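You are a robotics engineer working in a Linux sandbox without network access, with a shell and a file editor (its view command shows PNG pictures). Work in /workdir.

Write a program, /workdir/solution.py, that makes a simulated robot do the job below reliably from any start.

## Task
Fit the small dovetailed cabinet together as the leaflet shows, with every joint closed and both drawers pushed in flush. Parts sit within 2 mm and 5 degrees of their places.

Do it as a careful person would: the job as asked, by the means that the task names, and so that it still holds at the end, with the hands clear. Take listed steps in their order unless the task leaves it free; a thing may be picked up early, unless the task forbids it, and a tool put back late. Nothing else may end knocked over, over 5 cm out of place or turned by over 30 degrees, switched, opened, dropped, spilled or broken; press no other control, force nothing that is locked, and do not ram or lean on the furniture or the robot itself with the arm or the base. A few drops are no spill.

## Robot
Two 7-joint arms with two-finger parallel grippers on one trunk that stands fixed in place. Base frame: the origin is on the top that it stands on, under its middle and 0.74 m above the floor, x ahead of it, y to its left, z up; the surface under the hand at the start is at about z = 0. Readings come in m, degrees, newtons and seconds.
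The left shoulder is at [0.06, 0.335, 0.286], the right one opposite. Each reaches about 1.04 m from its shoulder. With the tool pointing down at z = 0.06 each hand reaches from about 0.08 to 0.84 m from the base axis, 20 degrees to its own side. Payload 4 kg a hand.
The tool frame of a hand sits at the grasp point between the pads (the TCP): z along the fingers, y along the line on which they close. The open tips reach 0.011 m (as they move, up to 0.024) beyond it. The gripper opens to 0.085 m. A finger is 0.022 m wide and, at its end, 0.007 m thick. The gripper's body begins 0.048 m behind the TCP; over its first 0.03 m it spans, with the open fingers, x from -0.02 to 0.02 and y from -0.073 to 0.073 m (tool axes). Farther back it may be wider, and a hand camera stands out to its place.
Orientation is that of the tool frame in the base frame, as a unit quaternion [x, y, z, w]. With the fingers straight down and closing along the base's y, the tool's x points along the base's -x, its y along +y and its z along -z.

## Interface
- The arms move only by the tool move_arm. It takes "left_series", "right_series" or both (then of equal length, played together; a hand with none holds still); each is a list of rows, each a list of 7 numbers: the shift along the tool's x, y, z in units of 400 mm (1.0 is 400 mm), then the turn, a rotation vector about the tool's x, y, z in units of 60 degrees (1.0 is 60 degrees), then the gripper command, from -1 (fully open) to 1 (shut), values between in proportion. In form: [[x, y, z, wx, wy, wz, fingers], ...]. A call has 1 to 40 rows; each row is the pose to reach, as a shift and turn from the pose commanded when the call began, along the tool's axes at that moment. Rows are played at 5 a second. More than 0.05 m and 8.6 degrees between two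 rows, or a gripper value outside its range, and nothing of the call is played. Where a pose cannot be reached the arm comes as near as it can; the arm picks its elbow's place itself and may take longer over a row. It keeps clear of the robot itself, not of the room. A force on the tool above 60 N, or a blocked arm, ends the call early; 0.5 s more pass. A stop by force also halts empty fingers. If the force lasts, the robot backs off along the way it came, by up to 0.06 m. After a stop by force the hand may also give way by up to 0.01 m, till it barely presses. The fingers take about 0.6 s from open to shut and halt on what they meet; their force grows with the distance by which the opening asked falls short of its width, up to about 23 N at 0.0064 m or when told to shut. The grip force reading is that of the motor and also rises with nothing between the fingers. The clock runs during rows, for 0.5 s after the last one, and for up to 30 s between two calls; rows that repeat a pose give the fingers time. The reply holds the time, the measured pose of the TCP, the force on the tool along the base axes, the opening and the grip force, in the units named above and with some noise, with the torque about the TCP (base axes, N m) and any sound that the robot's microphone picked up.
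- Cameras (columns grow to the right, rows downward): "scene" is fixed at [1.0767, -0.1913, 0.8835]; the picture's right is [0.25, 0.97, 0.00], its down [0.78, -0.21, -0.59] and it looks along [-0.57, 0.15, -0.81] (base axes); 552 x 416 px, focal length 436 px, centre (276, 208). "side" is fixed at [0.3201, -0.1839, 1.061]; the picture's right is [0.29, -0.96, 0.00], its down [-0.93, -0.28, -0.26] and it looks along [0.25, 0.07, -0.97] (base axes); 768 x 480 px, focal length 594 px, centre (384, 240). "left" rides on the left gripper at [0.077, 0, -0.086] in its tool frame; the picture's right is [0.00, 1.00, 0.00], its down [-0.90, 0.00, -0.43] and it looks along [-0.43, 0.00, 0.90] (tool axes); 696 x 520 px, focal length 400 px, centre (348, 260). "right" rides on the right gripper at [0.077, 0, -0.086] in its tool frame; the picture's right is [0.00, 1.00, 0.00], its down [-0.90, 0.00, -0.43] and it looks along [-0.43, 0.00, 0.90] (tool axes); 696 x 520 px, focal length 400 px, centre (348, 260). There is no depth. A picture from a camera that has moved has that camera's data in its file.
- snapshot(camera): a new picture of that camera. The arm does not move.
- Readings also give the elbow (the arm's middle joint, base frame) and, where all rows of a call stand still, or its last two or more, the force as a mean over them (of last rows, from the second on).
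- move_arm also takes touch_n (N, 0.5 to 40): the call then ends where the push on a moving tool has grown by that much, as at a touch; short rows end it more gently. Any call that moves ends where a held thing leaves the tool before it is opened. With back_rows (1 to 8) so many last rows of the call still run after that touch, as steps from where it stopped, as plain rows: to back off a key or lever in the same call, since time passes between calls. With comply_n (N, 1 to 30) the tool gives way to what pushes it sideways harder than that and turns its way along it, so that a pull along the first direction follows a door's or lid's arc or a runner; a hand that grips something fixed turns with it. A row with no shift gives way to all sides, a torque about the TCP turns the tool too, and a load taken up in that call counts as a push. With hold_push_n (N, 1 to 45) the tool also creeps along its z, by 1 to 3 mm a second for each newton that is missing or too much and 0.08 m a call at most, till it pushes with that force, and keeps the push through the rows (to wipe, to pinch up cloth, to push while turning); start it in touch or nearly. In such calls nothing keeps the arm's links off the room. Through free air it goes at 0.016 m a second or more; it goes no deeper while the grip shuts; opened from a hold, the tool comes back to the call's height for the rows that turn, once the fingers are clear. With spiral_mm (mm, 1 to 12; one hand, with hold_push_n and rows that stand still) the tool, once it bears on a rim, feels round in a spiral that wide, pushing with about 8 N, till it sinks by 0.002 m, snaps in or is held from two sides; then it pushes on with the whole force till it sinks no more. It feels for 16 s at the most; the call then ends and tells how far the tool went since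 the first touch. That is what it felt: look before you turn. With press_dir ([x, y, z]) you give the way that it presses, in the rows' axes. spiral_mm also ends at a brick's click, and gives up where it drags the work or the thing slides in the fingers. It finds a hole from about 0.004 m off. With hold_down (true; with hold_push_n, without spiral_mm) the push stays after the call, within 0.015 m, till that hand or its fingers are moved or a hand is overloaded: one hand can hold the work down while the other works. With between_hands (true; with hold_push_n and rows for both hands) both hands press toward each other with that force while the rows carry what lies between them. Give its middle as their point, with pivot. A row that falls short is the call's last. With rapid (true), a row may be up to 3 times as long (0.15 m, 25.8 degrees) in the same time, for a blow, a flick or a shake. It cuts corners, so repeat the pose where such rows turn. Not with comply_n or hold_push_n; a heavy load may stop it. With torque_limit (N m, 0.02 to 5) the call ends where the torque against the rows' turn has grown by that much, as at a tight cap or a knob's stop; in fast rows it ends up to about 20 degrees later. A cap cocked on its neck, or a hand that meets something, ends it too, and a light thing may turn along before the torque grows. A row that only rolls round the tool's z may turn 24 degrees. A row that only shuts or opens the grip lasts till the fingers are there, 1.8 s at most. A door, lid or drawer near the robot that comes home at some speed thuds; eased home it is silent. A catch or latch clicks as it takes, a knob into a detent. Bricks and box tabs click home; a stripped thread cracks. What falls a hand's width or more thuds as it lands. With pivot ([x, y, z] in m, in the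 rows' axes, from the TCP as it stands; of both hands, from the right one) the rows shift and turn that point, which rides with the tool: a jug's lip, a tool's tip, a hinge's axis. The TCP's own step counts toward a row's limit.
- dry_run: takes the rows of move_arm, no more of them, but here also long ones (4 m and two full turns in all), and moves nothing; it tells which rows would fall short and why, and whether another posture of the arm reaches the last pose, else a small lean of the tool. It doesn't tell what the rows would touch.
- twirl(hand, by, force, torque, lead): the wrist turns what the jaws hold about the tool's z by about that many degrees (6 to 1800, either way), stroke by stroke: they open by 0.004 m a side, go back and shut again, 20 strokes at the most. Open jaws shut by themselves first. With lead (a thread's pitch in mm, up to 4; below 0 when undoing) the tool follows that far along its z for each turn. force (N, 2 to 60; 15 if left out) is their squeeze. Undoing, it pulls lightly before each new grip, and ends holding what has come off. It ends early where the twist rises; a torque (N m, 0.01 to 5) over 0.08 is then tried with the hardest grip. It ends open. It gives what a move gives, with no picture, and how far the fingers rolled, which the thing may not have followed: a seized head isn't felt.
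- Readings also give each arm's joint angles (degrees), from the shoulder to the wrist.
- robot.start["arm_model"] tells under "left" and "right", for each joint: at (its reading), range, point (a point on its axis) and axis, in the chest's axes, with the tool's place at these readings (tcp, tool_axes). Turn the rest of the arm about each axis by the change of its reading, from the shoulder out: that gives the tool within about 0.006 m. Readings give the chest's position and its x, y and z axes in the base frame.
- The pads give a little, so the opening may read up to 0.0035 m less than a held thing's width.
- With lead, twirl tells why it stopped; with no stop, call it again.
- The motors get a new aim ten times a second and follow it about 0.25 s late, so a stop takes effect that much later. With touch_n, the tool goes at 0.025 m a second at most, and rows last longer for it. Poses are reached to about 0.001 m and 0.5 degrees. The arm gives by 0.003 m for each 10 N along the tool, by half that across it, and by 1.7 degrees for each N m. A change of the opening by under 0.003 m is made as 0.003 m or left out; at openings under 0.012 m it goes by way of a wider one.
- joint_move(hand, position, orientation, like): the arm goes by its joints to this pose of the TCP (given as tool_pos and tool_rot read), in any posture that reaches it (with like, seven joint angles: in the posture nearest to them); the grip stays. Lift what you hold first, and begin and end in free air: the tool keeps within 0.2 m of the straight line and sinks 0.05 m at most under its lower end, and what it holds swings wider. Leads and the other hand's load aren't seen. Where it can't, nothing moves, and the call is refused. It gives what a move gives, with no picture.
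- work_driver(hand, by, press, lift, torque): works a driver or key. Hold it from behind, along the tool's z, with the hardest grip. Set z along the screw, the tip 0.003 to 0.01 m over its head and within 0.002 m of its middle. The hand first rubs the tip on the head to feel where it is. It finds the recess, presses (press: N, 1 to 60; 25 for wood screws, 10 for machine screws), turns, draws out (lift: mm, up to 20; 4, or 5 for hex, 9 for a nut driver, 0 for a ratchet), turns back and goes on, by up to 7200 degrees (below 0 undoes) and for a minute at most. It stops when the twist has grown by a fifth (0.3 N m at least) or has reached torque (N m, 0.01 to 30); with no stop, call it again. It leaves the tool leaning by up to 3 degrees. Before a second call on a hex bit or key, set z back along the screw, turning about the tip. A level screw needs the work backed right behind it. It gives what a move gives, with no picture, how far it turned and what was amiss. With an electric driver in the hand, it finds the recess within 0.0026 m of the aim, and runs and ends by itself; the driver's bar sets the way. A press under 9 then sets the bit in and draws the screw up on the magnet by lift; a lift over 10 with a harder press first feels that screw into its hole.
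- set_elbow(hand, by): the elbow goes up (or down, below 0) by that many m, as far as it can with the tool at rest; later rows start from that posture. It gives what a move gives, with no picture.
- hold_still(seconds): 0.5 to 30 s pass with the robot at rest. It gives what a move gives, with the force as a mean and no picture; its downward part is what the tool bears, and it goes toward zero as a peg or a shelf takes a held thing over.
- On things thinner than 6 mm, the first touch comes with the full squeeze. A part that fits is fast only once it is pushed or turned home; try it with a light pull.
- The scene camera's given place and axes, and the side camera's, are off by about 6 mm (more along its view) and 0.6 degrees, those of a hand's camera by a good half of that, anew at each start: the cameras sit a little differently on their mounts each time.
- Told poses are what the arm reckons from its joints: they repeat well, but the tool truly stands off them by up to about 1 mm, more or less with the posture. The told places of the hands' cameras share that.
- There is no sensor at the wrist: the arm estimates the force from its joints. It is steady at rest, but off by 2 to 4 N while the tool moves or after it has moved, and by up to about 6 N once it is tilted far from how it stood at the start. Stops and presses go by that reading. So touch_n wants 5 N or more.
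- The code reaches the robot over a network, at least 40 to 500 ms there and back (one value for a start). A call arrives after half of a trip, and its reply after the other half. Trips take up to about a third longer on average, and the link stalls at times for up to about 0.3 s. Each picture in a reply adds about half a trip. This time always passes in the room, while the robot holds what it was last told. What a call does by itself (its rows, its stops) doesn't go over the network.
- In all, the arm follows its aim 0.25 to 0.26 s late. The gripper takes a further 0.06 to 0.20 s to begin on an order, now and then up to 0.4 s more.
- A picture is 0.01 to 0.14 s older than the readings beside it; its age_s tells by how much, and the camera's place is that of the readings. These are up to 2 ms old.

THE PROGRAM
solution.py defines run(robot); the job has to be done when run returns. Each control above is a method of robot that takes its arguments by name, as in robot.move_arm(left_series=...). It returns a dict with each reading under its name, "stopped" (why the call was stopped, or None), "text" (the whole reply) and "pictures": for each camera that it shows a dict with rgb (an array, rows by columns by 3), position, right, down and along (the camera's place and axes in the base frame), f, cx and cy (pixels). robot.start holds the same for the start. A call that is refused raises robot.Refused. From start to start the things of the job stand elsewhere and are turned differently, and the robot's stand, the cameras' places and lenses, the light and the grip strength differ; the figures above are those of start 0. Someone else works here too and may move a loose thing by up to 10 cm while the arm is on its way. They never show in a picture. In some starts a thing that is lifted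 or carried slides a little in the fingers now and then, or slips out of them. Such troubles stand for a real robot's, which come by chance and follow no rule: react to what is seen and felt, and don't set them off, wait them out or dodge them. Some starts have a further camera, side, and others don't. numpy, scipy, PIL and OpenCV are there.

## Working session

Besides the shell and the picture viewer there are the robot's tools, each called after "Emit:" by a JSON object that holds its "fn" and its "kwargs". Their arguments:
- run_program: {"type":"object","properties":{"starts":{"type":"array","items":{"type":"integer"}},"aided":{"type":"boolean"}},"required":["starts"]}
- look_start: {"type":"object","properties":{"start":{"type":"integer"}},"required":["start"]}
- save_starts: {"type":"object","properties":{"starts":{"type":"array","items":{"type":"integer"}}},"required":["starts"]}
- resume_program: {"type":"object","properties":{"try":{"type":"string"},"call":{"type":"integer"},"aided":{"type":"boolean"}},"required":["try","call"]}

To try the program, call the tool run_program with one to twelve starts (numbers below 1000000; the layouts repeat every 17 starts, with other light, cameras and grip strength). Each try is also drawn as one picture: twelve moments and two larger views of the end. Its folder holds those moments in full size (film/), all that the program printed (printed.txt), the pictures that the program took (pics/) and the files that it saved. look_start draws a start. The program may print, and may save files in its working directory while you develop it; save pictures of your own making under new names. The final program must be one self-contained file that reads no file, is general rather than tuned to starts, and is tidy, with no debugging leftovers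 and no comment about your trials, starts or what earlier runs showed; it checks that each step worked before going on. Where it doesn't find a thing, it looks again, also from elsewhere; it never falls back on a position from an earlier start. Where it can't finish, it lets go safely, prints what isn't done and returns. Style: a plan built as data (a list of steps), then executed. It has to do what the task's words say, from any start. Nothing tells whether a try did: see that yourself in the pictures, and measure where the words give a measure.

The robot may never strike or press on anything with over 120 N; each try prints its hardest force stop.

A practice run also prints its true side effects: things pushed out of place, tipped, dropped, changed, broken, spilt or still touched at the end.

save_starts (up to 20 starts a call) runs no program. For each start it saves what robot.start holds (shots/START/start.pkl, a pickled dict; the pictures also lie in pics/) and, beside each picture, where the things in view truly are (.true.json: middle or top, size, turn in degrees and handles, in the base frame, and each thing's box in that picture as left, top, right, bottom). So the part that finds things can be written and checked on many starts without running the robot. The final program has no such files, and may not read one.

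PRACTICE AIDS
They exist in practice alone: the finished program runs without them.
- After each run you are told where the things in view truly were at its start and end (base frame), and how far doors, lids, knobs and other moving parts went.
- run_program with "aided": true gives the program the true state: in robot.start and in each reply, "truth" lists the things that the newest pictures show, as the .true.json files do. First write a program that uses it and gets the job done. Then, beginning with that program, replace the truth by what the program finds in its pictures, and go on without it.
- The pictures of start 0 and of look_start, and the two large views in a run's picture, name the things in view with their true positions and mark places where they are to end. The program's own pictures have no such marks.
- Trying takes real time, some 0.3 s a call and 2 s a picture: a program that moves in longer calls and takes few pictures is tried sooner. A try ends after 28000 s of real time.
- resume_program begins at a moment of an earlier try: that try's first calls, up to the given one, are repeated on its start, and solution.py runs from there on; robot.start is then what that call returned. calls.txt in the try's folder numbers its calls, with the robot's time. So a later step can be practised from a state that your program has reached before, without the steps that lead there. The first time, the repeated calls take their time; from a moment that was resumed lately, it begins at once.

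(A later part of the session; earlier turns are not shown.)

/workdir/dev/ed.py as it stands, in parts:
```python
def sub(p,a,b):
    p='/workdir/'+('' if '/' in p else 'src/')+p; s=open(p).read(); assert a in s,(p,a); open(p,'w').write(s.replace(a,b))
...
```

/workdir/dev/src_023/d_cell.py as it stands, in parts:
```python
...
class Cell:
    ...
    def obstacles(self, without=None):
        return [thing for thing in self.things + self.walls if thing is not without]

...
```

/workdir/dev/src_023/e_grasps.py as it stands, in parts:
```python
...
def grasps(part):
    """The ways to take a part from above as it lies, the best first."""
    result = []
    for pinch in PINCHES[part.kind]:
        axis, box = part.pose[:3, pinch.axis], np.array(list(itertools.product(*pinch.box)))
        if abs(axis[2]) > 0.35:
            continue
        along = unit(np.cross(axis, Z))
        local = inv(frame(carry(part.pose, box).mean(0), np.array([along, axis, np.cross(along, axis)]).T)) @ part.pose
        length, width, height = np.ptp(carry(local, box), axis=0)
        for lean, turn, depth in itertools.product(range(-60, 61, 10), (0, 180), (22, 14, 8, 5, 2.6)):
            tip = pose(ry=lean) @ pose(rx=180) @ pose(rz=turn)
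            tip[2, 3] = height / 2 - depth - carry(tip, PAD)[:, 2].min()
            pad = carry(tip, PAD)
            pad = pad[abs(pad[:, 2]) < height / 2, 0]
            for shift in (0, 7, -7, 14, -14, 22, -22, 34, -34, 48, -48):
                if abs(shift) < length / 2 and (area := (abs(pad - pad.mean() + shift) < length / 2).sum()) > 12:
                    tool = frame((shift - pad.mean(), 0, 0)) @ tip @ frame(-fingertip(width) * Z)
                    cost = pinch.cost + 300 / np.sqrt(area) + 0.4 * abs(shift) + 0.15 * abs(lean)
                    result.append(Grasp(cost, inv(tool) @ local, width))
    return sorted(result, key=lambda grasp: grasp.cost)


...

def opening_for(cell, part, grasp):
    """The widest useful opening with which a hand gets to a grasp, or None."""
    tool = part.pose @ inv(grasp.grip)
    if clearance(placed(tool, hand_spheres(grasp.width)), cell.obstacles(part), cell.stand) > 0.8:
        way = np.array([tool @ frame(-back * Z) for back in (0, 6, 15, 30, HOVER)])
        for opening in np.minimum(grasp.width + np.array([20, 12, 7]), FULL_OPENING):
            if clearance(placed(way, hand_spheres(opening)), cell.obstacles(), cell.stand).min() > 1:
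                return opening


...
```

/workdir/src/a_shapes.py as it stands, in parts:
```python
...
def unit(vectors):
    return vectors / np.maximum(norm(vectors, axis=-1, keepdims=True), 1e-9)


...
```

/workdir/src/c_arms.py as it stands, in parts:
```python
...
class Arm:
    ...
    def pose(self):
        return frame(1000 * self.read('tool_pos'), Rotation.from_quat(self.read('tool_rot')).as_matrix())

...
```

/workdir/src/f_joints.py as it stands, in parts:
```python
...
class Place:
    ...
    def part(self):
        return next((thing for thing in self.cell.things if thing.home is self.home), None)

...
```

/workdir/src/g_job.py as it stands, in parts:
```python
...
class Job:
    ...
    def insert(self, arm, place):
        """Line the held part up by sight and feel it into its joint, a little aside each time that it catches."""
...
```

```bash
cd /workdir && cat src/f_joints.py
```

```text
# ---------------------------------------------------------------------------- the cabinet

Joint = namedtuple('Joint', 'way gates entry hosts covers approach twins')
Joint.__doc__ = """How a part goes in: its way, the offsets from home at which it is lined up by sight and those through
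which it then goes by touch, the parts that take it and those that must not be in yet, how the fingers best point,
and the turns that leave it the same."""


def above(*heights):
    return [pose(z=height) for height in heights]


def nose_up(depth, height, tilt):
    """A drawer whose rear lower edge is so deep in its opening and so high over the floor."""
    return pose(0, depth - 18, height - 19.5, rx=tilt) @ pose(0, -30, 19.5)


JOINTS = {
    'side': Joint(-Z, above(28, 13), above(6, 0), 'bottom', ('handle', 'top', 'back panel'), -Z, HALF_TURNS[:1]),
    'back panel': Joint(-Z, above(58, 43), above(36.5, 31, 0), 'side', ('handle', 'top'), -Z, HALF_TURNS),
    'divider': Joint(-Z, above(50, 7), above(0), 'bottom', ('handle', 'top'), -Z, HALF_TURNS),
    'top': Joint(-Z, above(28, 13), above(6, 0), 'side', ('handle',), -Z, HALF_TURNS[:1]),
    'handle': Joint(-Z, above(24, 10), above(4, 0), 'top', (), -Z, HALF_TURNS[:2]),
    'drawer': Joint(Y, [nose_up(-22, 55, 6), nose_up(-18, 6, 6), nose_up(-5, 1.8, 6)],
                    [nose_up(2.5, 1.8, 6), nose_up(2.5, -0.4, 6), nose_up(6, -0.3, 0), nose_up(25, 0.2, 0)],
                    'bottom', (), unit(0.5 * Y - Z), HALF_TURNS[:1]),
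}
# Steps aside for a part that catches: in the plane of the pads, where its place is least sure, and across it.
NUDGES = 0.45 * np.array([(0, 0), (0, 0), (1, 0), (-1, 0), (0, 1), (0, -1), (2, 1), (-2, -1), (2, -1), (-2, 1),
                          (3.5, 0), (-3.5, 0), (0, 2), (0, -2), (5, 0), (-5, 0)])
KNOCKS = np.array([pose(0, y, z, *angle * axis) for y, z, angle, axis in
                   itertools.product(range(-12, 4, 3), range(0, 10, 3), range(-30, 31, 2), (X, Y, Z))])
KNOB = np.array([0, -30.4, -2])
FLUSH, CREEP = 1.4, 1.3


class Place:
    """Where one part belongs in the cabinet."""

    def __init__(self, cell, kind, home):
        self.cell, self.kind, self.home, self.joint = cell, kind, home, JOINTS[kind]
        self.usual_grade = 0.6 if kind == 'drawer' else 0.85

    @property
    def part(self):
        return next((thing for thing in self.cell.things if thing.home is self.home), None)

    @property
    def filled(self):
        return bool(self.part and self.part.fixture)

    @property
    def proud(self):
        """How far its part stands out to the front."""
        return -(inv(self.seat()) @ self.part.pose)[1, 3]

    @property
    def spares(self):
        return [thing for thing in self.cell.of_kind(self.kind) if thing.home is None]

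    @property
    def hindrances(self):
        """What has to be taken away first: other parts that have fallen on the jig, and fitted ones that bar an empty joint."""
        cell = self.cell
        fallen = [part for part in cell.of_kind(*RESTS) if part.home is None and cell.jig.surrounds(part.centre * (1, 1, 0))]
        covers = [part for kind in self.joint.covers for part in cell.of_kind(kind) if part.home is not None]
        return fallen if self.part else [part for part in fallen if part.kind != self.kind] + covers

    def seat(self, offset=np.eye(4)):
        """The part's pose at an offset from its home, going by the parts that take it as they now stand."""
        bottom, drawn, found = self.cell.bottom, [], []
        for host in [part for part in self.cell.cluster(bottom) if part.kind == self.joint.hosts] or [bottom]:
            points = np.array([(host.home[0, 3], self.home[1, 3] + step, 0) for step in both(3)])
            drawn += list(points[:, :2] @ (1, 1j))
            found += list(carry(inv(bottom.pose) @ host.pose @ inv(host.home), points)[:, :2] @ (1, 1j))
        turn = np.angle(np.vdot(drawn - np.mean(drawn), found - np.mean(found)))
        shift = np.mean(found) - np.mean(drawn) * np.exp(1j * turn)
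        return (bottom.pose @ pose(shift.real, shift.imag, rz=np.degrees(turn))
                @ frame(self.home[:3, 3]) @ offset @ frame((0, 0, 0), self.home[:3, :3]))

    def lag(self, part, offset=np.eye(4)):
        """How far the part's last corner is short of an offset from home, along its way."""
        corners = np.array(list(itertools.product(*zip(part.shape.low, part.shape.high))))
        short = (carry(self.seat(offset), corners) - carry(part.pose, corners)) @ self.cell.jig.pose[:3, :3] @ self.joint.way
        return short.max()

    def trace(self, views):
        """Fit the part to the views wherever it is near here, if need be as knocked about a little; returns its grade."""
        cell, part = self.cell, self.part
        whole, *others = cell.groups(cell.jig)[0]
        groups = [whole._replace(things=whole.things + [part]), *others, Group([part], part.pose, (1, 2, 1, 1, 1, 1))]
        fit(views, groups, cell.things, (8, 6, 4, 3, 2, 2))
        was, (confirmed, shown) = part.pose, edge_evidence(views, [part], cell.things)
        if confirmed < 0.8 * self.usual_grade * shown:
            foot = frame((*part.centre[:2], carry(was, part.shape.corners)[:, 2].min()), cell.bottom.pose[:3, :3])
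            knocked = hunt(views, part, foot @ KNOCKS @ inv(foot) @ was, (1.5, 1.5, 1.5, 3, 3, 3), cell.things)
            if knocked * shown < confirmed + max(0.2 * shown, 2.5):
                part.pose = was
        return edge_grade(views, [part], cell.things)

    def sits(self, views, least):
        """Whether the part sits right, with at least this share of its usual grade; one that hardly shows is taken to."""
        cell, part, turn = self.cell, self.part, frame((0, 0, 0), self.home[:3, :3])
        part.fixture, hidden = None, edge_evidence(views, [part], cell.things)[1] < 3.5
        confirmed = hidden or self.trace(views) > least * self.usual_grade
        home = self.seat() @ inv(turn)
        error = twist(inv(home) @ part.pose @ inv(turn))
        print('SEATED', part.kind, error, np.round(edge_evidence(views, [part], cell.things), 1))
        if hidden or (confirmed and (abs(error[:3]) * (1 - self.joint.way.clip(0, 1))).max() < 2 and abs(error[3:]).max() < 3.5):
            part.pose, part.fixture = home @ pose(*error * (1, 1, 0, 0, 0, 1)) @ turn, cell.jig
            cell.adjust(views, part, play=0.3)
        return self.filled

    def check(self, view):
        """Whether the part sits right. If the view raises a doubt, close looks decide whether it is crooked or gone."""
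        cell, part = self.cell, self.part
        before = {thing: thing.pose for thing in cell.things}
        if not self.sits([view], least=0.6):
            for thing in before:
                thing.pose = before[thing]
            views = list(cell.close_looks(part.centre)) or [view]
            if not self.sits(views, least=0.4) and edge_grade(views, [part], cell.things) < 0.6 * self.usual_grade:
                part.lose()
        return self.filled

    def passage(self, part, grip, width, margin=1.5):
        """The tool's first, last and parting pose on the way in, if the hand and the part have room."""
        cell, way = self.cell, np.array([self.seat(offset) for offset in self.joint.gates + self.joint.entry])
        tools, strangers = way @ inv(grip), [thing for thing in cell.obstacles(part) if thing not in cell.cluster(cell.jig)]
        if (clearance(placed(tools, hand_spheres(width)), cell.obstacles(part), cell.stand).min() > margin
                and room_to_let_go(cell, part, tools[-1], width, margin - 1)
                and clearance(placed(way, as_spheres(part.shape.edge[::4])), strangers).min() > 3):
            return [tools[0], tools[-1], tools[-1] @ pose(z=-HOVER)]

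    def holds(self, part):
        """Grasps of the part as it lies with which it could go in, each with the turn under which it does."""
        result = []
        for grasp, twin in itertools.product(grasps(part), self.joint.twins):
            axes = self.home[:3, :3] @ (grasp.grip @ twin)[:3, :3].T
            if abs(axes[2, 1]) < 0.3 and axes[2, 2] < -0.4:
                lean = np.degrees(np.arccos(min(1, axes[:, 2] @ self.joint.approach)))
                blind = max(0, axes[:2, 0] @ self.joint.way[:2])
                result.append((grasp._replace(cost=grasp.cost + 0.6 * lean + 30 * blind), twin))
        return sorted(result, key=lambda hold: hold[0].cost)

    def transfer(self, part, holds):
        """The best way for one hand to take the part straight to this place: a pickup and a turn, or None."""
        best, least = None, np.inf
        for grasp, twin in holds:
            if grasp.cost + 20 > least:
                break
            if opening_for(self.cell, part, grasp) and (way := self.passage(part, grasp.grip @ twin, grasp.width)):
                for pickup in pickups(self.cell, part, grasp):
                    cost = pickup.cost + pickup.arm.stance(way, pickup.posture)[1]
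                    if cost < least:
                        best, least = (pickup._replace(cost=cost), twin), cost
        return best

    def detour(self, part):
        """A pickup and a pose on the table from which the part can then be taken straight to this place, or None."""
        cell = self.cell
        starts = distinct(pickup for grasp in grasps(part) for pickup in pickups(cell, part, grasp))
        for rest in resting(part.kind) if starts else ():
            with part.moved_to(rest):
                holds = [(grasp, twin) for grasp, twin in self.holds(part)[:300] if self.passage(part, grasp.grip @ twin, grasp.width)]
            for pickup in starts if holds else ():
                best, least = None, np.inf
                for cost, spot in landings(cell, pickup.arm, part, pickup.grasp, pickup.posture, [rest])[:16]:
                    with part.moved_to(spot):
                        onward = self.transfer(part, holds[:40])
                    if onward and cost + onward[0].cost < least:
                        best, least = (pickup, spot), cost + onward[0].cost
                if best:
                    return best

    def takeovers(self, part, offers):
        """For each of some (arm, grasp) that lets the other arm take the part over and bring it here: how, and with which turn."""
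        with part.moved_to(self.seat()):
            holds = [grasp for grasp, twin in self.holds(part) if twin is HALF_TURNS[0] and self.passage(part, grasp.grip, grasp.width)]
        holds = [(hold._replace(grip=hold.grip @ twin), twin) for hold in holds[:60] for twin in self.joint.twins]
        takers = np.array([sweep(hold, (0, 15, 35)) for hold, _ in holds])
        for giver, grasp in offers if holds else ():
            apart = np.flatnonzero(clearance(takers, [], sweep(grasp, (0, 15, 35))) > 5)
            for hold, twin in (holds[index] for index in apart[:6]):
                if found := meeting(self.cell, giver, part, grasp, hold):
                    at, pickup = found
                    if pickup.arm.stance(self.passage(part, hold.grip @ twin, hold.width))[0] is not None:
                        yield giver, grasp, at, pickup, twin
                        break

    def relay(self, part):
        """A pickup after which the other hand can take the part over and bring it here, or None."""
        offers = ((pickup.arm, grasp) for grasp in grasps(part) for pickup in pickups(self.cell, part, grasp))
        for giver, grasp, *_ in self.takeovers(part, offers):
            return first(pickup for pickup in pickups(self.cell, part, grasp) if pickup.arm is giver)


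def distinct(pickups, count=200):
    """The best of the first few pickups for each arm and each way in which the fingers point at the part."""
    best = {}
    for pickup in sorted(itertools.islice(pickups, count), key=lambda pickup: pickup.cost):
        best.setdefault((pickup.arm, *np.round(pickup.grasp.grip[2, :3], 1)), pickup)
    return list(best.values())
```

```bash
cd /workdir && cat src/g_job.py; cat dev/hook.py
```

```text
# -------------------------------------------------------------------------------- the job

class Job:
    """The actions that the plan is made of."""

    def __init__(self, robot):
        self.cell = Cell(robot)

    def find_jig(self):
        self.cell.find_jig()

    def find_leaflet(self):
        self.cell.find_leaflet()

    def find_parts(self):
        self.cell.find_parts()

    def fit(self, kind, home):
        place = Place(self.cell, kind, home)
        if not place.filled:
            self.cell.take_stock(kind)
            for part in place.hindrances:
                self.lay_aside(part)
            if place.part:
                arm = self.straighten(place)
            else:
                self.insert(arm := self.fetch(place), place)
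            self.release(arm, place)

    def straighten(self, place):
        """Take hold of a part that has been knocked crooked, and set it right where it stands; returns that arm."""
        part, part.home = place.part, None
        if not (transfer := place.transfer(part, [hold for hold in place.holds(part) if hold[1] is HALF_TURNS[0]])):
            raise Trouble(f'no hand can set the {part.kind} straight')
        arm, last = transfer[0].arm, place.joint.entry[-1]
        self.cell.engage(arm)
        self.seize(*transfer)
        arm.trail = [pose(z=HOVER) @ arm.aim]
        arm.line(place.seat(pose(z=0.5) @ last) @ inv(arm.grip), 1.2, touch_n=9)
        self.press(arm, place, last)
        return arm

    def lay_aside(self, part):
        """Take a part off the cabinet and lay it on the table, if a hand can."""
        cell = self.cell
        for pickup in distinct(pickup for grasp in grasps(part) for pickup in pickups(cell, part, grasp)):
            if landing := first(landings(cell, pickup.arm, part, pickup.grasp, pickup.posture, resting(part.kind))):
                self.pick(pickup)
                self.put_down(pickup.arm, landing[1])
                return

    def fetch(self, place):
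        """Get a part for this place into a hand, held so that it can go in; returns that arm."""
        for _ in range(5):
            self.cell.take_stock(place.kind)
            ready = [part for part in place.spares if part.oriented]
            if transfers := [transfer for part in ready if (transfer := place.transfer(part, place.holds(part)))]:
                pickup, twin = min(transfers, key=lambda transfer: transfer[0].cost)
                self.pick(pickup, twin)
                return pickup.arm
            if detour := first(map(place.detour, place.spares)):
                self.pick(detour[0])
                self.put_down(detour[0].arm, detour[1])
            elif pickup := first(map(place.relay, ready)):
                return self.hand_over(pickup, place)
            elif stroke := first(rake(self.cell, part) for part in place.spares):
                self.draw(stroke)
            else:
                break
        raise Trouble(f'no hand can take the {place.kind} to its place')

    def pick(self, pickup, twin=np.eye(4)):
        """Take a part from where it lies and lift it."""
        arm, part = pickup.arm, pickup.part
        self.cell.engage(arm)
        self.seize(pickup, twin)
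        arm.trail = [pose(z=HOVER) @ arm.aim]
        arm.back_out()

    def hand_over(self, pickup, place):
        """Take a part with one hand and pass it to the other, held so that it can go in; returns that other arm."""
        giver, part = pickup.arm, pickup.part
        self.cell.engage(giver.other)
        self.pick(pickup)
        giver.follow(giver.look())
        if not (takeover := first(place.takeovers(part, [(giver, pickup.grasp._replace(grip=giver.grip))]))):
            raise Trouble(f'the {part.kind} is not held so that it can be passed on')
        *_, at, onward, twin = takeover
        giver.go(ends_of_reach(at @ inv(giver.grip))[1::-1])
        giver.follow(giver.look())
        self.seize(onward, twin)
        giver.let_go()
        giver.park()
        onward.arm.trail.clear()
        return onward.arm

    def seize(self, pickup, twin):
        """Line the open hand up with a part by sight, and close on it."""
        cell, arm, part, grasp = self.cell, pickup.arm, pickup.part, pickup.grasp

        def sighted():
            if not cell.measure([arm.look()], part):
                raise Trouble(f'the {part.kind} is not where it was seen')
            if not opening_for(cell, part, grasp):
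                raise Trouble(f'the fingers have no room at the {part.kind}')
            return part.pose @ inv(grasp.grip)

        arm.tried.append(grasp.grip)
        arm.fingers(pickup.opening)
        arm.go(ends_of_reach(part.pose @ inv(grasp.grip)))
        tool = sighted()
        arm.advance(tool @ pose(z=-35), 10)
        arm.advance(tool, 4)
        tool = sighted()
        if gap(arm.pose, tool)[0] > 1.5:
            arm.advance(tool, 4)
        arm.fingers(0)
        if not grasp.width - 4 < arm.width < grasp.width + 2:
            arm.fingers(pickup.opening)
            raise Trouble(f'the fingers did not close on the {part.kind}')
        offset = twist(inv(arm.pose) @ part.pose @ inv(grasp.grip))
        part.origin = (part.pose, part.rest, part.fixture) if part.home is None else None
        arm.take(part, pose(*offset * (1, 0, 1, 0, 1, 0)) @ grasp.grip @ twin)

    def put_down(self, arm, spot):
        self.cell.engage(arm)
        arm.go(ends_of_reach(spot @ inv(arm.grip))[::-1])
        with contextlib.suppress(Trouble):
            arm.follow(arm.look())
        self.lower(arm, spot)

    @staticmethod
    def lower(arm, spot):
        """Lower the held part toward a pose on the table till it touches, and let go."""
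        part = arm.held
        for height, step in ((12, 8), (-4, 1.5)):
            if arm.line(pose(z=height) @ spot @ inv(arm.grip), step, touch_n=6):
                break
        arm.line(frame(arm.pose[:3, 3], arm.aim[:3, :3]))
        part.pose, part.rest, part.doubtful = spot, spot, True
        arm.let_go()

    def draw(self, stroke):
        """Draw a part over the table with the fingertips."""
        arm, part = stroke.arm, stroke.part
        self.cell.engage(arm)
        arm.fingers(RAKE_OPENING)
        arm.go(stroke.way)
        if not self.cell.measure([arm.look()], part):
            raise Trouble(f'the {part.kind} is not where it was seen')
        arm.advance(stroke.way[1], 4)
        arm.line(stroke.way[-1], 5, touch_n=12)
        part.pose = frame((arm.aim - stroke.way[1])[:3, 3]) @ part.pose
        part.doubtful = True
        arm.trail = [pose(z=HOVER) @ arm.aim]
        arm.back_out()

    def witness(self, arm, place):
        """Have the other hand watch a joint from where it sees the held part's flank; returns whether it got there."""
        headings = heading_of(arm.aim[:3, 1]) + np.add.outer((0, 180), (0, 20, -20, 40, -40, 55, -55)).ravel()
        view = self.cell.glance(place.seat(place.joint.gates[-1])[:3, 3], (320, 380, 450), (35, 45, 25), headings)
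        arm.line(arm.aim)
        return view is not None

    def observe(self, arm, watched):
        """Measure the held part and the cabinet in one picture, or in two if the other hand watches."""
        cell, views = self.cell, [arm.look()]
        if watched:
            cell.adjust(views, cell.jig, play=0.05)
            views.append(cell.align(arm.other.look()))
        arm.follow(*views)
        cell.adjust(views, cell.jig, play=0.2)

    def insert(self, arm, place):
        """Line the held part up by sight and feel it into its joint, a little aside each time that it catches."""
        part, joint = arm.held, place.joint

        def tool(offset):
            return place.seat(offset) @ inv(arm.grip)

        def way():
            if not (poses := place.passage(part, arm.grip, arm.width, margin=-0.5)):
                raise Trouble(f'the {part.kind} is not held so that it can go in')
            return poses

        def goes_in(nudge):
            for offset in joint.entry:
                arm.trail.append(arm.aim)
                arm.line(tool(nudge @ offset), 1.2, touch_n=9)
                self.observe(arm, watched)
                if place.lag(part, offset) > 1.8:
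                    return False
            return True

        arm.go(way())
        self.observe(arm, watched := arm.edge_on and self.witness(arm, place))
        for gate in joint.gates:
            way()
            arm.advance(tool(gate), 4)
        across = self.cell.bottom.pose[:3, :2].T @ arm.aim[:3, 1]
        for count, steps in enumerate(NUDGES):
            nudge = pose(*steps @ (across[::-1] * (1, -1), across))
            self.observe(arm, watched := watched or (count == 2 and self.witness(arm, place)))
            way()
            arm.line(tool(nudge @ joint.gates[-1]), 4)
            if goes_in(nudge):
                return self.press(arm, place, nudge)
            arm.back_out(len(joint.gates))
        part.oriented = part.kind not in MOUTHS
        raise Trouble(f'the {part.kind} does not go in')

    @staticmethod
    def press(arm, place, offset):
        """Close a joint that goes downward by a firm push."""
        if place.joint.way[2]:
            arm.line(place.seat(offset @ pose(z=-3)) @ inv(arm.grip), 1)
            arm.line(place.seat(offset) @ inv(arm.grip), 2)

    @staticmethod
    def release(arm, place):
        part = arm.held
        arm.let_go()
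        part.home, part.origin = place.home, None
        if not place.check(arm.look()):
            part.lose()
            raise Trouble(f'the {part.kind} does not sit right')

    def square(self):
        """If the cabinet has crept in the jig, pinch one of its ends where that end belongs."""
        cell, choices = self.cell, []
        if cell.creep < CREEP:
            return
        proper = cell.jig.pose @ pose(carry(inv(cell.jig.pose), cell.bottom.centre[None])[0, 0], 0, 14)
        for arm, end, lean, turn in itertools.product(cell.arms, both(58), (0, 20, -20, 40, -40), (0, 180)):
            tool = proper @ pose(end, 0, 36, ry=lean) @ pose(rx=180) @ pose(z=-fingertip(60), rz=turn)
            way = [tool @ pose(z=-HOVER), tool]
            if clearance(placed(np.linspace(*way, 5), hand_spheres(FULL_OPENING)), cell.obstacles(), cell.stand).min() > 2:
                choices.append((arm.stance(way)[1] + 60 * arm.parked + abs(lean), arm, way))
        arm, way = cheapest(choices, 'no hand can get at the cabinet')
        cell.engage(arm)
        arm.fingers(FULL_OPENING)
        arm.go(way)
        arm.advance(way[1], 4)
        for opening in (72, 68, 64, 0, FULL_OPENING):
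            arm.fingers(opening)
        arm.back_out()
        motion = proper @ inv(cell.bottom.pose)
        for part in cell.cluster(cell.jig)[1:]:
            part.pose = motion @ part.pose
        self.inspect()
        if cell.creep > 2 * CREEP:
            raise Trouble('the cabinet is not square in the jig')

    def push(self, kind, home):
        """Push a drawer flush with the shut fingertips on its knob, and check by sight."""
        cell, place = self.cell, Place(self.cell, kind, home)
        drawer, choices, slack = place.part, [], 0
        if place.proud < FLUSH:
            return

        def tool(finger, short):
            return place.seat(pose(y=-short)) @ finger

        for arm, lean, turn in itertools.product(cell.arms, (10, 25, 40, 0, -10), (0, 180)):
            finger = pose(*KNOB, rx=lean) @ pose(rx=180) @ pose(rz=90 + turn)
            finger = finger @ pose(x=-11 * np.sign(finger[1, 0]), z=-fingertip(0))
            way = [tool(finger, place.proud + 6) @ pose(z=-HOVER), tool(finger, place.proud + 6), tool(finger, 0)]
            if (clearance(placed(np.array(way), hand_spheres(0)), cell.obstacles(drawer), cell.stand).min() > 3
                    and clearance(placed(way[0], hand_spheres(FULL_OPENING)), cell.obstacles(), cell.stand) > 3):
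                choices.append((arm.stance(way)[1] + 60 * arm.parked + abs(lean - 15) / 2 + 60 * (finger[1, 0] > 0), arm, way, finger))
        arm, way, finger = cheapest(choices, 'no hand can get at the knob')
        cell.engage(arm)
        arm.go(way)
        for _ in range(5):
            arm.fingers(0)
            arm.advance(tool(finger, place.proud + 6), 5)
            arm.trail.append(arm.aim)
            arm.line(tool(finger, (2.5 if place.proud > 6 else 0.1) - slack), 1.5, touch_n=9)
            reached = -(inv(place.seat()) @ arm.pose @ inv(finger))[1, 3]
            drawer.pose = drawer.pose @ pose(y=max(0, place.proud - reached - slack))
            arm.trail = [tool(finger, reached + 6) @ pose(z=-HOVER), tool(finger, reached + 6)]
            arm.back_out()
            arm.fingers(FULL_OPENING)
            if not place.check(arm.look()):
                raise Trouble('the drawer does not sit right')
            print('PUSHED', reached, place.proud)
            if place.proud < FLUSH / 2:
                return
            slack = np.clip(place.proud - reached, -2, 2)
        raise Trouble('the drawer does not go flush')

    def inspect(self):
        """Look at the cabinet, best from the front, and see how it stands and whether every part still sits in its place."""
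        cell, ahead = self.cell, heading_of(self.cell.jig.pose[:3, 1])
        if view := first(cell.glance((cell.jig.pose @ pose(0, -10, 40))[:3, 3], CLOSE, (45, 55, 35, 65, 78),
                                     ahead + np.arange(-aside, aside + 1, 20)) for aside in (60, 100, 160)):
            if not cell.measure([view], cell.jig):
                raise Trouble('the jig is not where it was seen')
            print('INSPECT', [(t.kind, np.round(edge_evidence([view], [t], cell.things), 1)) for t in cell.cluster(cell.jig)], cell.creep)
            for part in cell.cluster(cell.jig)[2:]:
                Place(cell, part.kind, part.home).check(view)

    def recover(self):
        """Get the hands out of tight places and empty, and make sure again where everything is."""
        cell = self.cell
        for part in cell.of_kind(*RESTS):
            part.doubtful |= not part.fixture
        for arm in cell.arms:
            with contextlib.suppress(Trouble):
                arm.back_out()
        for arm in cell.arms:
            if part := arm.held:
                if landing := first(landings(cell, arm, part, Grasp(0, arm.grip, arm.width), arm.posture, resting(part.kind))):
                    self.put_down(arm, landing[1])
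                else:
                    self.set_down(arm)
        if cell.of_kind('leaflet'):
            cell.take_stock()
            self.inspect()

    def set_down(self, arm):
        """Put the held part straight down, whichever way up it is."""
        part = arm.held
        self.lower(arm, pose(z=-carry(part.pose, part.shape.corners)[:, 2].min()) @ part.pose)
        part.lose()

    def withdraw(self):
        for arm in self.cell.arms:
            if arm.held:
                self.set_down(arm)
            arm.park()

    def attempt(self, action, *arguments):
        """Do an action; returns whether it worked."""
        try:
            action(self, *arguments)
        except (Trouble, ValueError, LookupError) as trouble:
            print(f'Trouble: {trouble}.')
            return False
        return True

    def is_undone(self, step):
        """Whether what an earlier step achieved has been lost since."""
        place = Place(self.cell, *step.arguments) if step.arguments else None
        return place and (not place.filled or (step.action is Job.push and place.proud > FLUSH))


def cheapest(choices, complaint):
    """Of some tuples that begin with a cost, the rest of the best one."""
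    if (best := min(choices, key=lambda choice: choice[0], default=[np.inf]))[0] == np.inf:
        raise Trouble(complaint)
    return best[1:]


Step = namedtuple('Step', 'name action arguments', defaults=[()])

ATTEMPTS = 8
RIGHT_DRAWER, LEFT_DRAWER = ('drawer', pose(32, -12, 24.5)), ('drawer', pose(-32, -12, 24.5))
PLAN = [
    Step('find the jig', Job.find_jig),
    Step('find the leaflet', Job.find_leaflet),
    Step('find the parts', Job.find_parts),
    Step('fit the right side', Job.fit, ('side', pose(65.2, 0, 24.9))),
    Step('fit the left side', Job.fit, ('side', pose(-65.2, 0, 24.9, ry=180))),
    Step('fit the back panel', Job.fit, ('back panel', pose(0, 21.8, 24.85))),
    Step('fit the divider', Job.fit, ('divider', pose(0, -5.7, 24.45))),
    Step('look the open carcass over', Job.inspect),
    Step('fit the top', Job.fit, ('top', pose(0, 0, 49.8))),
    Step('fit the handle', Job.fit, ('handle', pose(0, 0, 62.3))),
    Step('set the right drawer in', Job.fit, RIGHT_DRAWER),
    Step('push the right drawer flush', Job.push, RIGHT_DRAWER),
    Step('set the left drawer in', Job.fit, LEFT_DRAWER),
    Step('push the left drawer flush', Job.push, LEFT_DRAWER),
    Step('look the cabinet over', Job.inspect),
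    Step('square the cabinet in the jig', Job.square),
    Step('take the hands away', Job.withdraw),
]


def run(robot):
    job, setbacks, index = Job(robot), Counter(), 0
    while index < len(PLAN) and setbacks[index] < ATTEMPTS:
        if worked := job.attempt(PLAN[index].action, *PLAN[index].arguments):
            for arm in job.cell.arms:
                arm.forget()
        elif not any(job.attempt(Job.recover) for _ in range(3)):
            break
        following = next((earlier for earlier in range(index) if job.is_undone(PLAN[earlier])), index + worked)
        setbacks[index] += following <= index
        index = following
    if index < len(PLAN):
        any(job.attempt(Job.withdraw) for _ in range(3))
        print(f'Not done: {"; ".join(step.name for step in PLAN[index:])}.')
    else:
        print('The cabinet is together.')


# ======================= development hooks (not part of the final program)
import os, time, pickle, sys, traceback, builtins
np.set_printoptions(suppress=True, precision=2, linewidth=250)
DEV = dict(n=0, cell=None, views=[], log=open('log.txt', 'w'), said=[], truth=None, cpu=time.process_time())
def print(*a):
    builtins.print(*a, file=DEV['log'], flush=True)
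    if a and isinstance(a[0], str) and a[0][:1].isalpha() and not a[0][:3].isupper():
        DEV['said'].append(' '.join(map(str, a))[:110])
        if sys.exc_info()[0] and not isinstance(sys.exc_info()[1], Trouble): builtins.print(traceback.format_exc(), file=DEV['log'], flush=True)
def _wrap(owner, name, after=None, before=None):
    f = getattr(owner, name)
    def g(*a, **k):
        if before: before(*a, **k)
        r = f(*a, **k)
        if after: after(r, *a, **k)
        return r
    g.__name__ = name
    setattr(owner, name, g)
    for i, step in enumerate(PLAN):
        if step.action is f: PLAN[i] = step._replace(action=g)
def _cpu():
    d = time.process_time() - DEV['cpu']; DEV['cpu'] += d
    return 'CPU %.0f' % d if d > 4 else ''
_armcall = Arm.call
def _call(s, control, **a):
    _flush(s.cell); cpu = _cpu(); rd0 = s.cell.reading
    if DEV['n'] > 1100: raise RuntimeError('too many calls')
    try: return _armcall(s, control, **a)
    finally:
        rd = s.cell.reading; r = rd['stopped'] if rd is not rd0 else 'REFUSED'; DEV['n'] += rd is not rd0
        opts = {k: v for k, v in a.items() if k not in ('left_series', 'right_series', 'hand', 'position', 'orientation', 'like')}
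        extra = [l for l in rd['text'].split('\n') if not l.startswith(('left', 'right', 'chest', 'clock', 'stopped', 'truth'))]
        print('  #%d' % DEV['n'], s.name[0], control[:5], opts or '', s.pose[:3, 3].round(1), ('q %s dq %.0f' % (s.posture.round(), abs(s.posture - a['like']).max())) if 'like' in a else 'F %s' % s.read('force'), 'w %.1f' % s.width, 't %.0f' % rd['clock'], ('STOP ' + r[:110]) if r else '', ('EXTRA ' + str(extra)[:200]) if extra and rd is not rd0 else '', cpu)
Arm.call = _call
def _look(v, s):
    DEV['n'] += 1; DEV['cell'] = s.cell; v.n = DEV['n']; DEV['last'] = v; v.arm = s.name
    v.before = [(t.kind, t.pose.copy(), t is s.held) for t in s.cell.things]
    print('  #%d' % DEV['n'], s.name[0], 'look', len(DEV['views']), _cpu())
def _flush(cell):
    if (v := DEV.get('last')) is not None:
        DEV['last'] = None
        DEV['views'].append(dict(n=v.n, arm=v.arm, told=v.told, focal=v.focal, middle=v.middle, free=np.packbits(v.free), range=__import__('zlib').compress((v.range / 4).clip(0, 255).astype(np.uint8).tobytes(), 1), mount=v.lens.mount, table=v.lens.table_colour, before=v.before, after=[(t.kind, t.pose.copy(), t.home) for t in cell.things], truth=DEV['truth']))
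        if len(DEV['views']) % 10 == 0: pickle.dump(DEV['views'], open('views.pkl', 'wb'))
_wrap(Arm, 'look', _look, lambda s: _flush(s.cell))
_wrap(Lens, 'learn', lambda r, l, v: len(l.sightings) < 5 and print('LENS', len(l.sightings), twist(l.mount)))
_wrap(Cell, 'find_parts', lambda r, c: print('FOUND', [(t.kind, t.centre.round().tolist(), round(twist(t.pose)[5])) for t in c.things if not t.fixture]))
def _pk(j, p, *a):
    T = p.part.pose @ inv(p.grasp.grip)
    print('PICK', p.part.kind, p.arm.name, 'cost %.0f w %.0f open %.0f lean %.0f' % (p.cost, p.grasp.width, p.opening, np.degrees(np.arccos(min(1, -T[2, 2])))), 'grip', p.grasp.grip[:3, 3].round(), 'at', p.part.centre.round(), '' if a else 'DETOUR')
_wrap(Job, 'pick', None, _pk)
_wrap(Job, 'hand_over', None, lambda *a: print('HANDOVER'))
_wrap(Job, 'draw', None, lambda j, s: print('RAKE', s.arm.name, s.way[1][:3, 3], s.way[-1][:3, 3]))
_wrap(Job, 'put_down', None, lambda j, a, s: print('PUTDOWN', a.name, twist(s)))
_wrap(Job, 'attempt', None, lambda j, a, *g: print('=====', a.__name__, g[:1] if g and isinstance(g[0], str) else ''))
_wrap(Place, 'lag', lambda r, *a: print('     lag %.1f' % r))
_hunt = hunt
def hunt(views, thing, *a, **k):
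    was = thing.pose; g = _hunt(views, thing, *a, **k); h = views[0].hand
    if k.get('count') not in (2, 3): print('     hunt %.2f' % g, twist(inv(h) @ thing.pose @ inv(was) @ h)[[0, 2, 4]])
    return g
def _obs(v, j, arm, watched):
    b = j.cell.of_kind('bottom')[0].pose; p = arm.held; v = DEV['last']
    rel = inv(b) @ p.pose
    if rel[2, 2] < 0: rel = rel @ pose(ry=180)
    if DEV['truth']:
        tr = DEV['truth']; tr = tr['things'] if isinstance(tr, dict) else tr
        bs = [t for t in tr if t['name'] == 'cabinet bottom']; ps = sorted((t for t in tr if p.kind in t['name']), key=lambda t: norm(1000 * np.array(t['centre']) - p.centre))
        if bs and ps: print('     TRUE    rel', carry(inv(pose(*1000 * np.array(bs[0]['centre']), rz=bs[0]['yaw'])), 1000 * np.array([ps[0]['centre']]))[0], 'tilt', ps[0].get('tilt'), 'yaw %.1f' % ((ps[0]['yaw'] - bs[0]['yaw'] + 90) % 180 - 90))
    print('     observe rel', twist(rel), 'grip', twist(arm.grip)[:3], 'jig', twist(j.cell.jig.pose), 'grade %.2f %.2f' % (edge_grade([v], [p], j.cell.things), edge_grade([v], j.cell.cluster(j.cell.jig), j.cell.things)), 'W' if watched else '')
_wrap(Job, 'observe', _obs)
_wrap(Job, 'witness', lambda r, *a: print('WITNESS', r))
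try: DEV['start'] = int(os.getcwd().split('start')[-1].split('_')[0])
except Exception: DEV['start'] = 0
DEV['drops'] = [['side2', 'top1'], ['back panel1', 'handle1'], ['divider1', 'drawer1'], ['side1', 'drawer2']][DEV['start'] // 1000 % 4] if 500000 <= DEV['start'] < 600000 else []
DEV['seen'] = Counter()
def _inject(j, arm, place):
    DEV['seen'][place.kind] += 1
    if place.kind + str(DEV['seen'][place.kind]) in DEV['drops']:
        rnd = np.random.default_rng(DEV['start'] + sum(DEV['seen'].values()))
        way = place.passage(arm.held, arm.grip, arm.width, margin=-0.5)
        off = np.r_[rnd.uniform(-35, 35, 2), rnd.uniform(25, 50)]
        arm.go([frame(off) @ way[0], way[0]])
        print('INJECT', place.kind, off)
        arm.fingers(arm.width + 15); arm.fingers(0)
_wrap(Job, 'insert', None, _inject)
_run = run
def run(robot):
    t0 = time.time(); snap = robot.snapshot; print('CWD', os.getcwd())
    def snapshot(**k):
        r = snap(**k); DEV['truth'] = r.get('truth')
        return r
    try: robot.snapshot = snapshot
    except Exception: pass
    try: _run(robot)
    except Exception: print(traceback.format_exc()); DEV['said'][-1] = 'CRASH ' + traceback.format_exc()[-200:]
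    _flush(DEV['cell'])
    pickle.dump(DEV['views'], open('views.pkl', 'wb'))
    builtins.print('real %.0f cpu %.0f' % (time.time() - t0, time.process_time()), DEV['said'][-6:])
```

```bash
cd /workdir && cat dev/ed.py dev/s1.sh dev/s2.sh dev/fall.sh; ls dev; ls -d */ | head -20; ls -d runs/* tries/* 2>/dev/null | tail -12
```

```text
def sub(p,a,b):
    p='/workdir/'+('' if '/' in p else 'src/')+p; s=open(p).read(); assert a in s,(p,a); open(p,'w').write(s.replace(a,b))
def cut(p,a,b,new):
    p='/workdir/'+('' if '/' in p else 'src/')+p; s=open(p).read(); i=s.index(a); j=s.index(b,i+1) if b else len(s); open(p,'w').write(s[:i]+new+s[j:])
#!/bin/bash
# compact story of a try
grep -v "^  #\|hunt\|LENS\|CWD\|^     measure" /workdir/runs/$1/log.txt | sed 's/array//g; s/  */ /g' | cut -c1-${2:-150}
#!/bin/bash
# very compact story
grep -v "^  #\|hunt\|LENS\|CWD\|^     \|SEATED\|INSPECT\|WITNESS\|ORIENT\|PUSHED\|FOUND \[\|recover" /workdir/runs/$1/log.txt | sed 's/array//g; s/  */ /g' | cut -c1-${2:-110}
#!/bin/bash
cd /workdir; s=${1:-f1}
OMP_NUM_THREADS=1 python3 dev/$s.py 0 1 2 3 4 5 6 7 8 > /tmp/f1a.txt 2>&1 & OMP_NUM_THREADS=1 python3 dev/$s.py 9 10 11 12 13 14 15 16 > /tmp/f1b.txt 2>&1; wait; cat /tmp/f1a.txt /tmp/f1b.txt | cut -c1-400
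base.py
c1.py
c2.py
c3.py
d1.py
dims.py
e1.py
e_job_old.txt
ed.py
f1.py
f2.py
f3.py
f4.py
f5.py
f6.py
fake.py
fall.sh
g1.py
g2.py
geo0.py
h1.py
h2.py
h3.py
h4.py
h5.py
h6.py
h7.py
h8.py
hook.py
i1.py
k1.py
k2.py
k3.py
kin0.py
l1.py
mouths.pkl
off.py
r1.py
r2.py
r3.py
r4.py
r5.py
r6.py
r7.py
r8.py
s1.sh
s2.sh
src_016
src_020
src_023
st1.py
st2.py
st3.py
t1.py
v1.py
v2.py
v3.py
v4.py
x1.py
x2.py
__pycache__/
dev/
pics/
runs/
shots/
src/
start0/
runs/026_start504005
runs/026_start505006
runs/026_start506007
runs/026_start507008
runs/027_start500012
runs/027_start500016
runs/027_start501002
runs/027_start501009
runs/027_start502014
runs/027_start503015
runs/027_start505006
runs/027_start505010
```

```bash
cd /workdir && cat dev/off.py dev/h8.py dev/v1.py; dev/s2.sh 027_start505006 130 | head -60; grep -A12 "PICK back" runs/025_start134/log.txt | cut -c1-150
```

```text
import sys,glob,pickle,time,os
for f in sorted(glob.glob('/workdir/src/[a-z]_*.py')): exec(compile(open(f).read(),f,'exec'))
np.set_printoptions(suppress=True,precision=2,linewidth=220)
def mkview(d,rgb,lens):
    T=d['told']; v=View(dict(right=T[:3,0],down=T[:3,1],along=T[:3,2],position=T[:3,3]/1000,f=d['focal'],cx=d['middle'][0]+.5,cy=d['middle'][1]+.5,rgb=rgb),(T@inv(CAMERA))[:3,3],lens); v.range=np.where(d['free'],np.inf,0).astype(np.float32)
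    if 'range' in d: v.range=np.where(d['free'],np.inf,4.*np.frombuffer(__import__('zlib').decompress(d['range']),np.uint8).reshape(v.range.shape))
    return v
def survey(path):
    out,th=pickle.load(open(path,'rb')); L={'left':Lens(),'right':Lens()}
    return [mkview(d,rgb,L[n]) for n,d,rgb in out],[Thing(k,p) for k,p in th],L
def draw(v,things,scale=1,allthings=None):
    im=cv2.resize((v.rgb[:,:,::-1]*255*np.where(v.free,1,.6)[...,None]).astype(np.uint8),None,fx=scale,fy=scale,interpolation=cv2.INTER_CUBIC)
    for t in things:
        if t.pose is None: continue
        i=v.edges_in_sight(t,allthings or [x for x in things if x.pose is not None])
        for u in v.outline(t,i)[1][::(2 if scale<2 else 1)]: cv2.circle(im,tuple(np.round(((u+.5)*scale-.5)*16).astype(int).tolist()),8,(0,255,0),-1,cv2.LINE_8,4)
    return im
def grid(ims,cols):
    h=max(i.shape[0] for i in ims); w=max(i.shape[1] for i in ims); ims=[cv2.copyMakeBorder(i,0,h-i.shape[0],0,w-i.shape[1],0) for i in ims]
    ims+=[ims[0]*0]*(-len(ims)%cols); return np.vstack([np.hstack(ims[i:i+cols]) for i in range(0,len(ims),cols)])
class Run:
        s.path=path if path.startswith('/') else glob.glob('/workdir/runs/'+path)[0]; s.d=pickle.load(open(s.path+'/views.pkl','rb'))
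        s.files=[f for f in sorted(glob.glob(s.path+'/pics/*.png'),key=lambda f:int(os.path.basename(f).split('_')[0])) if not os.path.basename(f).startswith('000_')]
        import json
        s.pos=[1000*np.array(json.load(open(f[:-3]+'json'))['position']) for f in s.files]
    def mount(s,arm):
        f=s.path+'/mount_'+arm+'.npy'
        if not os.path.exists(f):
            L=Lens(); import json
            j=json.load(open(s.path+'/pics/000_%s.json'%arm)); j['rgb']=cv2.imread(s.path+'/pics/000_%s.png'%arm)[:,:,::-1]; L.learn(View(j,L))
            for i in [i for i,d in enumerate(s.d) if d['arm']==arm][:3]:
                d=dict(s.d[i],free=np.ones((520,696),bool)); d.pop('range',0); L.learn(mkview(d,cv2.imread(s.file(i))[:,:,::-1],L))
            np.save(f,L.mount)
        return np.load(f)
    def file(s,i):
        d=s.d[i]; c=[k for k,f in enumerate(s.files) if f.endswith(d['arm']+'.png')]
        own=[k for k in range(len(s.d)) if s.d[k]['arm']==d['arm']]
        if len(c)==len(own): return s.files[c[own.index(i)]]
        return s.files[min(c,key=lambda k:norm(s.pos[k]-d['told'][:3,3]))]
    def view(s,i,when='after'):
        i%=len(s.d)
        d=dict(s.d[i]); rgb=cv2.imread(s.file(i))[:,:,::-1]; L=Lens(); L.mount,L.table_colour=s.mount(d['arm']) if 'bleed' in d else d['mount'],d['table']
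        d['free']=np.unpackbits(d['free'])[:rgb.shape[0]*rgb.shape[1]].reshape(rgb.shape[:2])
        return mkview(d,rgb,L),[Thing(t[0],t[1].copy()) for t in d[when]]
def crop(v,im,point,size,scale):
    u=(v.project(np.array([point],float))[0][0]*scale).astype(int); w,h=size
    x=int(np.clip(u[0]-w//2,0,im.shape[1]-w)); y=int(np.clip(u[1]-h//2,0,im.shape[0]-h)); return im[y:y+h,x:x+w]
exec(open('/workdir/dev/off.py').read())
R=Run(sys.argv[1]); a,b=map(int,sys.argv[2].split(','))
for i in range(a,b):
    d=R.d[i]; th=d['after']; bot=[t for t in th if t[0]=='bottom'][0][1]; jig=[t for t in th if t[0]=='jig'][0][1]
    tr=d['truth']; tr=tr['things'] if isinstance(tr,dict) else tr
    held=[k for k,t in enumerate(d['before']) if t[2]]
    tb=[1000*np.array(t['centre']) for t in tr if t['name']=='cabinet bottom']
    o=''
    if held:
        p=th[held[0]][1][:3,3]; c=sorted((1000*np.array(t['centre']) for t in tr if th[held[0]][0] in t['name']),key=lambda c:norm(c-p))
        if c: o='part err %s'%(p-c[0]).round(1)
    print(i,d['arm'][0],'jig',jig[:3,3].round(1),'bot',bot[:3,3].round(1),'true',tb[0] if tb else '',o)
exec(open('/workdir/dev/off.py').read())
R=Run(sys.argv[1]); idx=[int(a) for a in sys.argv[2].split(',')]; sc=float(sys.argv[3]) if len(sys.argv)>3 else 1; cols=int(sys.argv[4]) if len(sys.argv)>4 else 2
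box=[int(a) for a in sys.argv[5].split(',')] if len(sys.argv)>5 else (0,0,696,520)
ims=[]
for i in idx:
    v,th=R.view(i); im=draw(v,th,sc); im=im[int(box[1]*sc):int(box[3]*sc),int(box[0]*sc):int(box[2]*sc)].copy(); cv2.putText(im,str(i),(5,20),0,.7,(0,255,255),2); ims.append(im)
cv2.imwrite('/workdir/pics/v.png',grid(ims,cols))
===== find_jig 
===== find_leaflet 
===== find_parts 
===== fit ('side',)
PICK side right cost 35 w 60 open 80 lean 0 grip [ 0. 0. 26.] at [215. 195. 36.] 
===== fit ('side',)
PICK side right cost 35 w 60 open 80 lean 0 grip [ 0. -0. 26.] at [214. 306. 37.] 
===== fit ('back panel',)
PICK back panel right cost 26 w 4 open 24 lean 0 grip [-0. -0. 22.] at [367. 251. 28.] 
INJECT back panel [-5.19 12.45 49.42]
Trouble: the back panel slipped out of the right hand.
REFOUND back panel [313.93 26.42 61.3 14.8 16.73 -90.14] True
===== fit ('back panel',)
PICK back panel right cost 37 w 4 open 24 lean 20 grip [-11. -0. 43.] at [314. 26. 61.] 
Trouble: the back panel does not go in.
===== fit ('back panel',)
PICK back panel right cost 43 w 4 open 24 lean 20 grip [11. -0. 43.] at [314. 27. 61.] 
Trouble: the back panel is not to be made out in the hand.
PUTDOWN right [ 420. -360. 19.85 -0. -0. -150. ]
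REFOUND back panel [380.73 32.38 2.55 68.83 -70.19 -70.28] False
===== fit ('back panel',)
Trouble: no hand can take the back panel to its place.
===== fit ('back panel',)
Trouble: no hand can take the back panel to its place.
===== fit ('back panel',)
Trouble: no hand can take the back panel to its place.
===== fit ('back panel',)
Trouble: no hand can take the back panel to its place.
===== fit ('back panel',)
Trouble: no hand can take the back panel to its place.
===== withdraw 
Not done: fit the back panel; fit the divider; look the open carcass over; fit the top; fit the handle; set the right drawer in; p
PICK back panel right cost 31 w 4 open 24 lean 0 grip [ 0. -0. 22.] at [317. 200.  28.] 
  #66 r move_  [244.8  21.4 130.3] F [-0.3 -0.6 -1.5] w 23.9 t 104   
  #67 r joint  [317.2 200.2 114.3] q [63. 48. -1. 70.  1. 62. 26.] dq 1 w 23.9 t 107   
  #68 r look 18 
     measure back panel [316.63 199.69  27.98  -0.02  -0.   -90.15] grade 0.87
  #69 r move_ {'touch_n': 9} [316.2 199.   84.5] F [0.2 1.8 0.4] w 23.9 t 110   
  #70 r move_ {'touch_n': 9} [316.2 199.3  49.7] F [0.3 1.4 1.3] w 23.9 t 112   
  #71 r look 19 
     measure back panel [316.61 199.61  27.93   0.01  -0.01 -89.97] grade 0.82
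  #72 r move_  [316.3 199.4  50. ] F [0.5 1.3 1.1] w 4.0 t 114   
  #73 r move_  [316.5 199.7 114.9] F [-1.7 -0.3 -0.5] w 4.0 t 116   
  #74 r joint  [312.3 102.4 141.3] q [58. 34. -3. 92.  2. 52. 28.] dq 2 w 4.0 t 118   
  #75 r joint  [267.2 -31.2 119.2] q [ 53.  23.  -2. 118.   1.  39.  34.] dq 2 w 4.0 t 120   
```

```bash
cd /workdir && cp -r src dev/src_027 && python3 - <<'E'
import sys; sys.path.insert(0,'dev')
from ed import *
sub('g_job.py',"if not grasp.width - 4 < arm.width < grasp.width + 2:","if not max(grasp.width - 4, 2) < arm.width < grasp.width + 2.5:")
sub('e_grasps.py',"        along = unit(np.cross(axis, Z))\n","        along = max([*part.pose[:3, :3].T, *-part.pose[:3, :3].T], key=lambda direction: direction @ np.cross(axis, Z))\n")
sub('e_grasps.py','''def opening_for(cell, part, grasp):''','''def opening_for(cell, part, grasp, margin=1.):''')
sub('e_grasps.py',"cell.obstacles(part), cell.stand) > 0.8:","cell.obstacles(part), cell.stand) > margin - 0.2:")
sub('e_grasps.py',"cell.obstacles(), cell.stand).min() > 1:","cell.obstacles(), cell.stand).min() > margin:")
sub('g_job.py',"if not opening_for(cell, part, grasp):\n                raise","if not opening_for(cell, part, grasp, margin=-0.3):\n                raise")
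E
grep -n "PICK back\|Trouble\|REFOUND\|#" runs/027_start505006/log.txt | sed -n 60,150p | cut -c1-150 | head -5; python3 dev/v1.py 027_start505006 -1,-2 1 2; cat dev/f6.py | head -40
```

```text
109:  #60 r move_  [295.4  85.8  65.4] F [1.6 0.8 5.2] w 60.1 t 105   
110:  #61 r move_  [295.4  85.8  65.2] F [0.7 1.1 2.1] w 72.0 t 106   
111:  #62 r move_  [295.7  85.9 129.7] F [-0.2  1.5  0.6] w 72.0 t 108   
112:  #63 r look 17 
115:PICK back panel right cost 26 w 4 open 24 lean 0 grip [-0. -0. 22.] at [367. 251.  28.] 
import sys
argv=sys.argv[1:]; sys.argv=['x']
exec(open('/workdir/dev/f1.py').read())
_route=Arm.route
def route(a,goal):
    r=_route(a,goal)
    if r and a.held:
        z=a.linkage.forward(np.array(r))[1][:,2,3].max(); d=abs(np.diff([a.posture]+r,axis=0)).max(1).sum()
        if z>230 or d>200: P('    ',a.held.kind,a.name,'z %.0f way %.0f'%(z,d))
    return r
Arm.route=route
for n in argv: sim(int(n))
```

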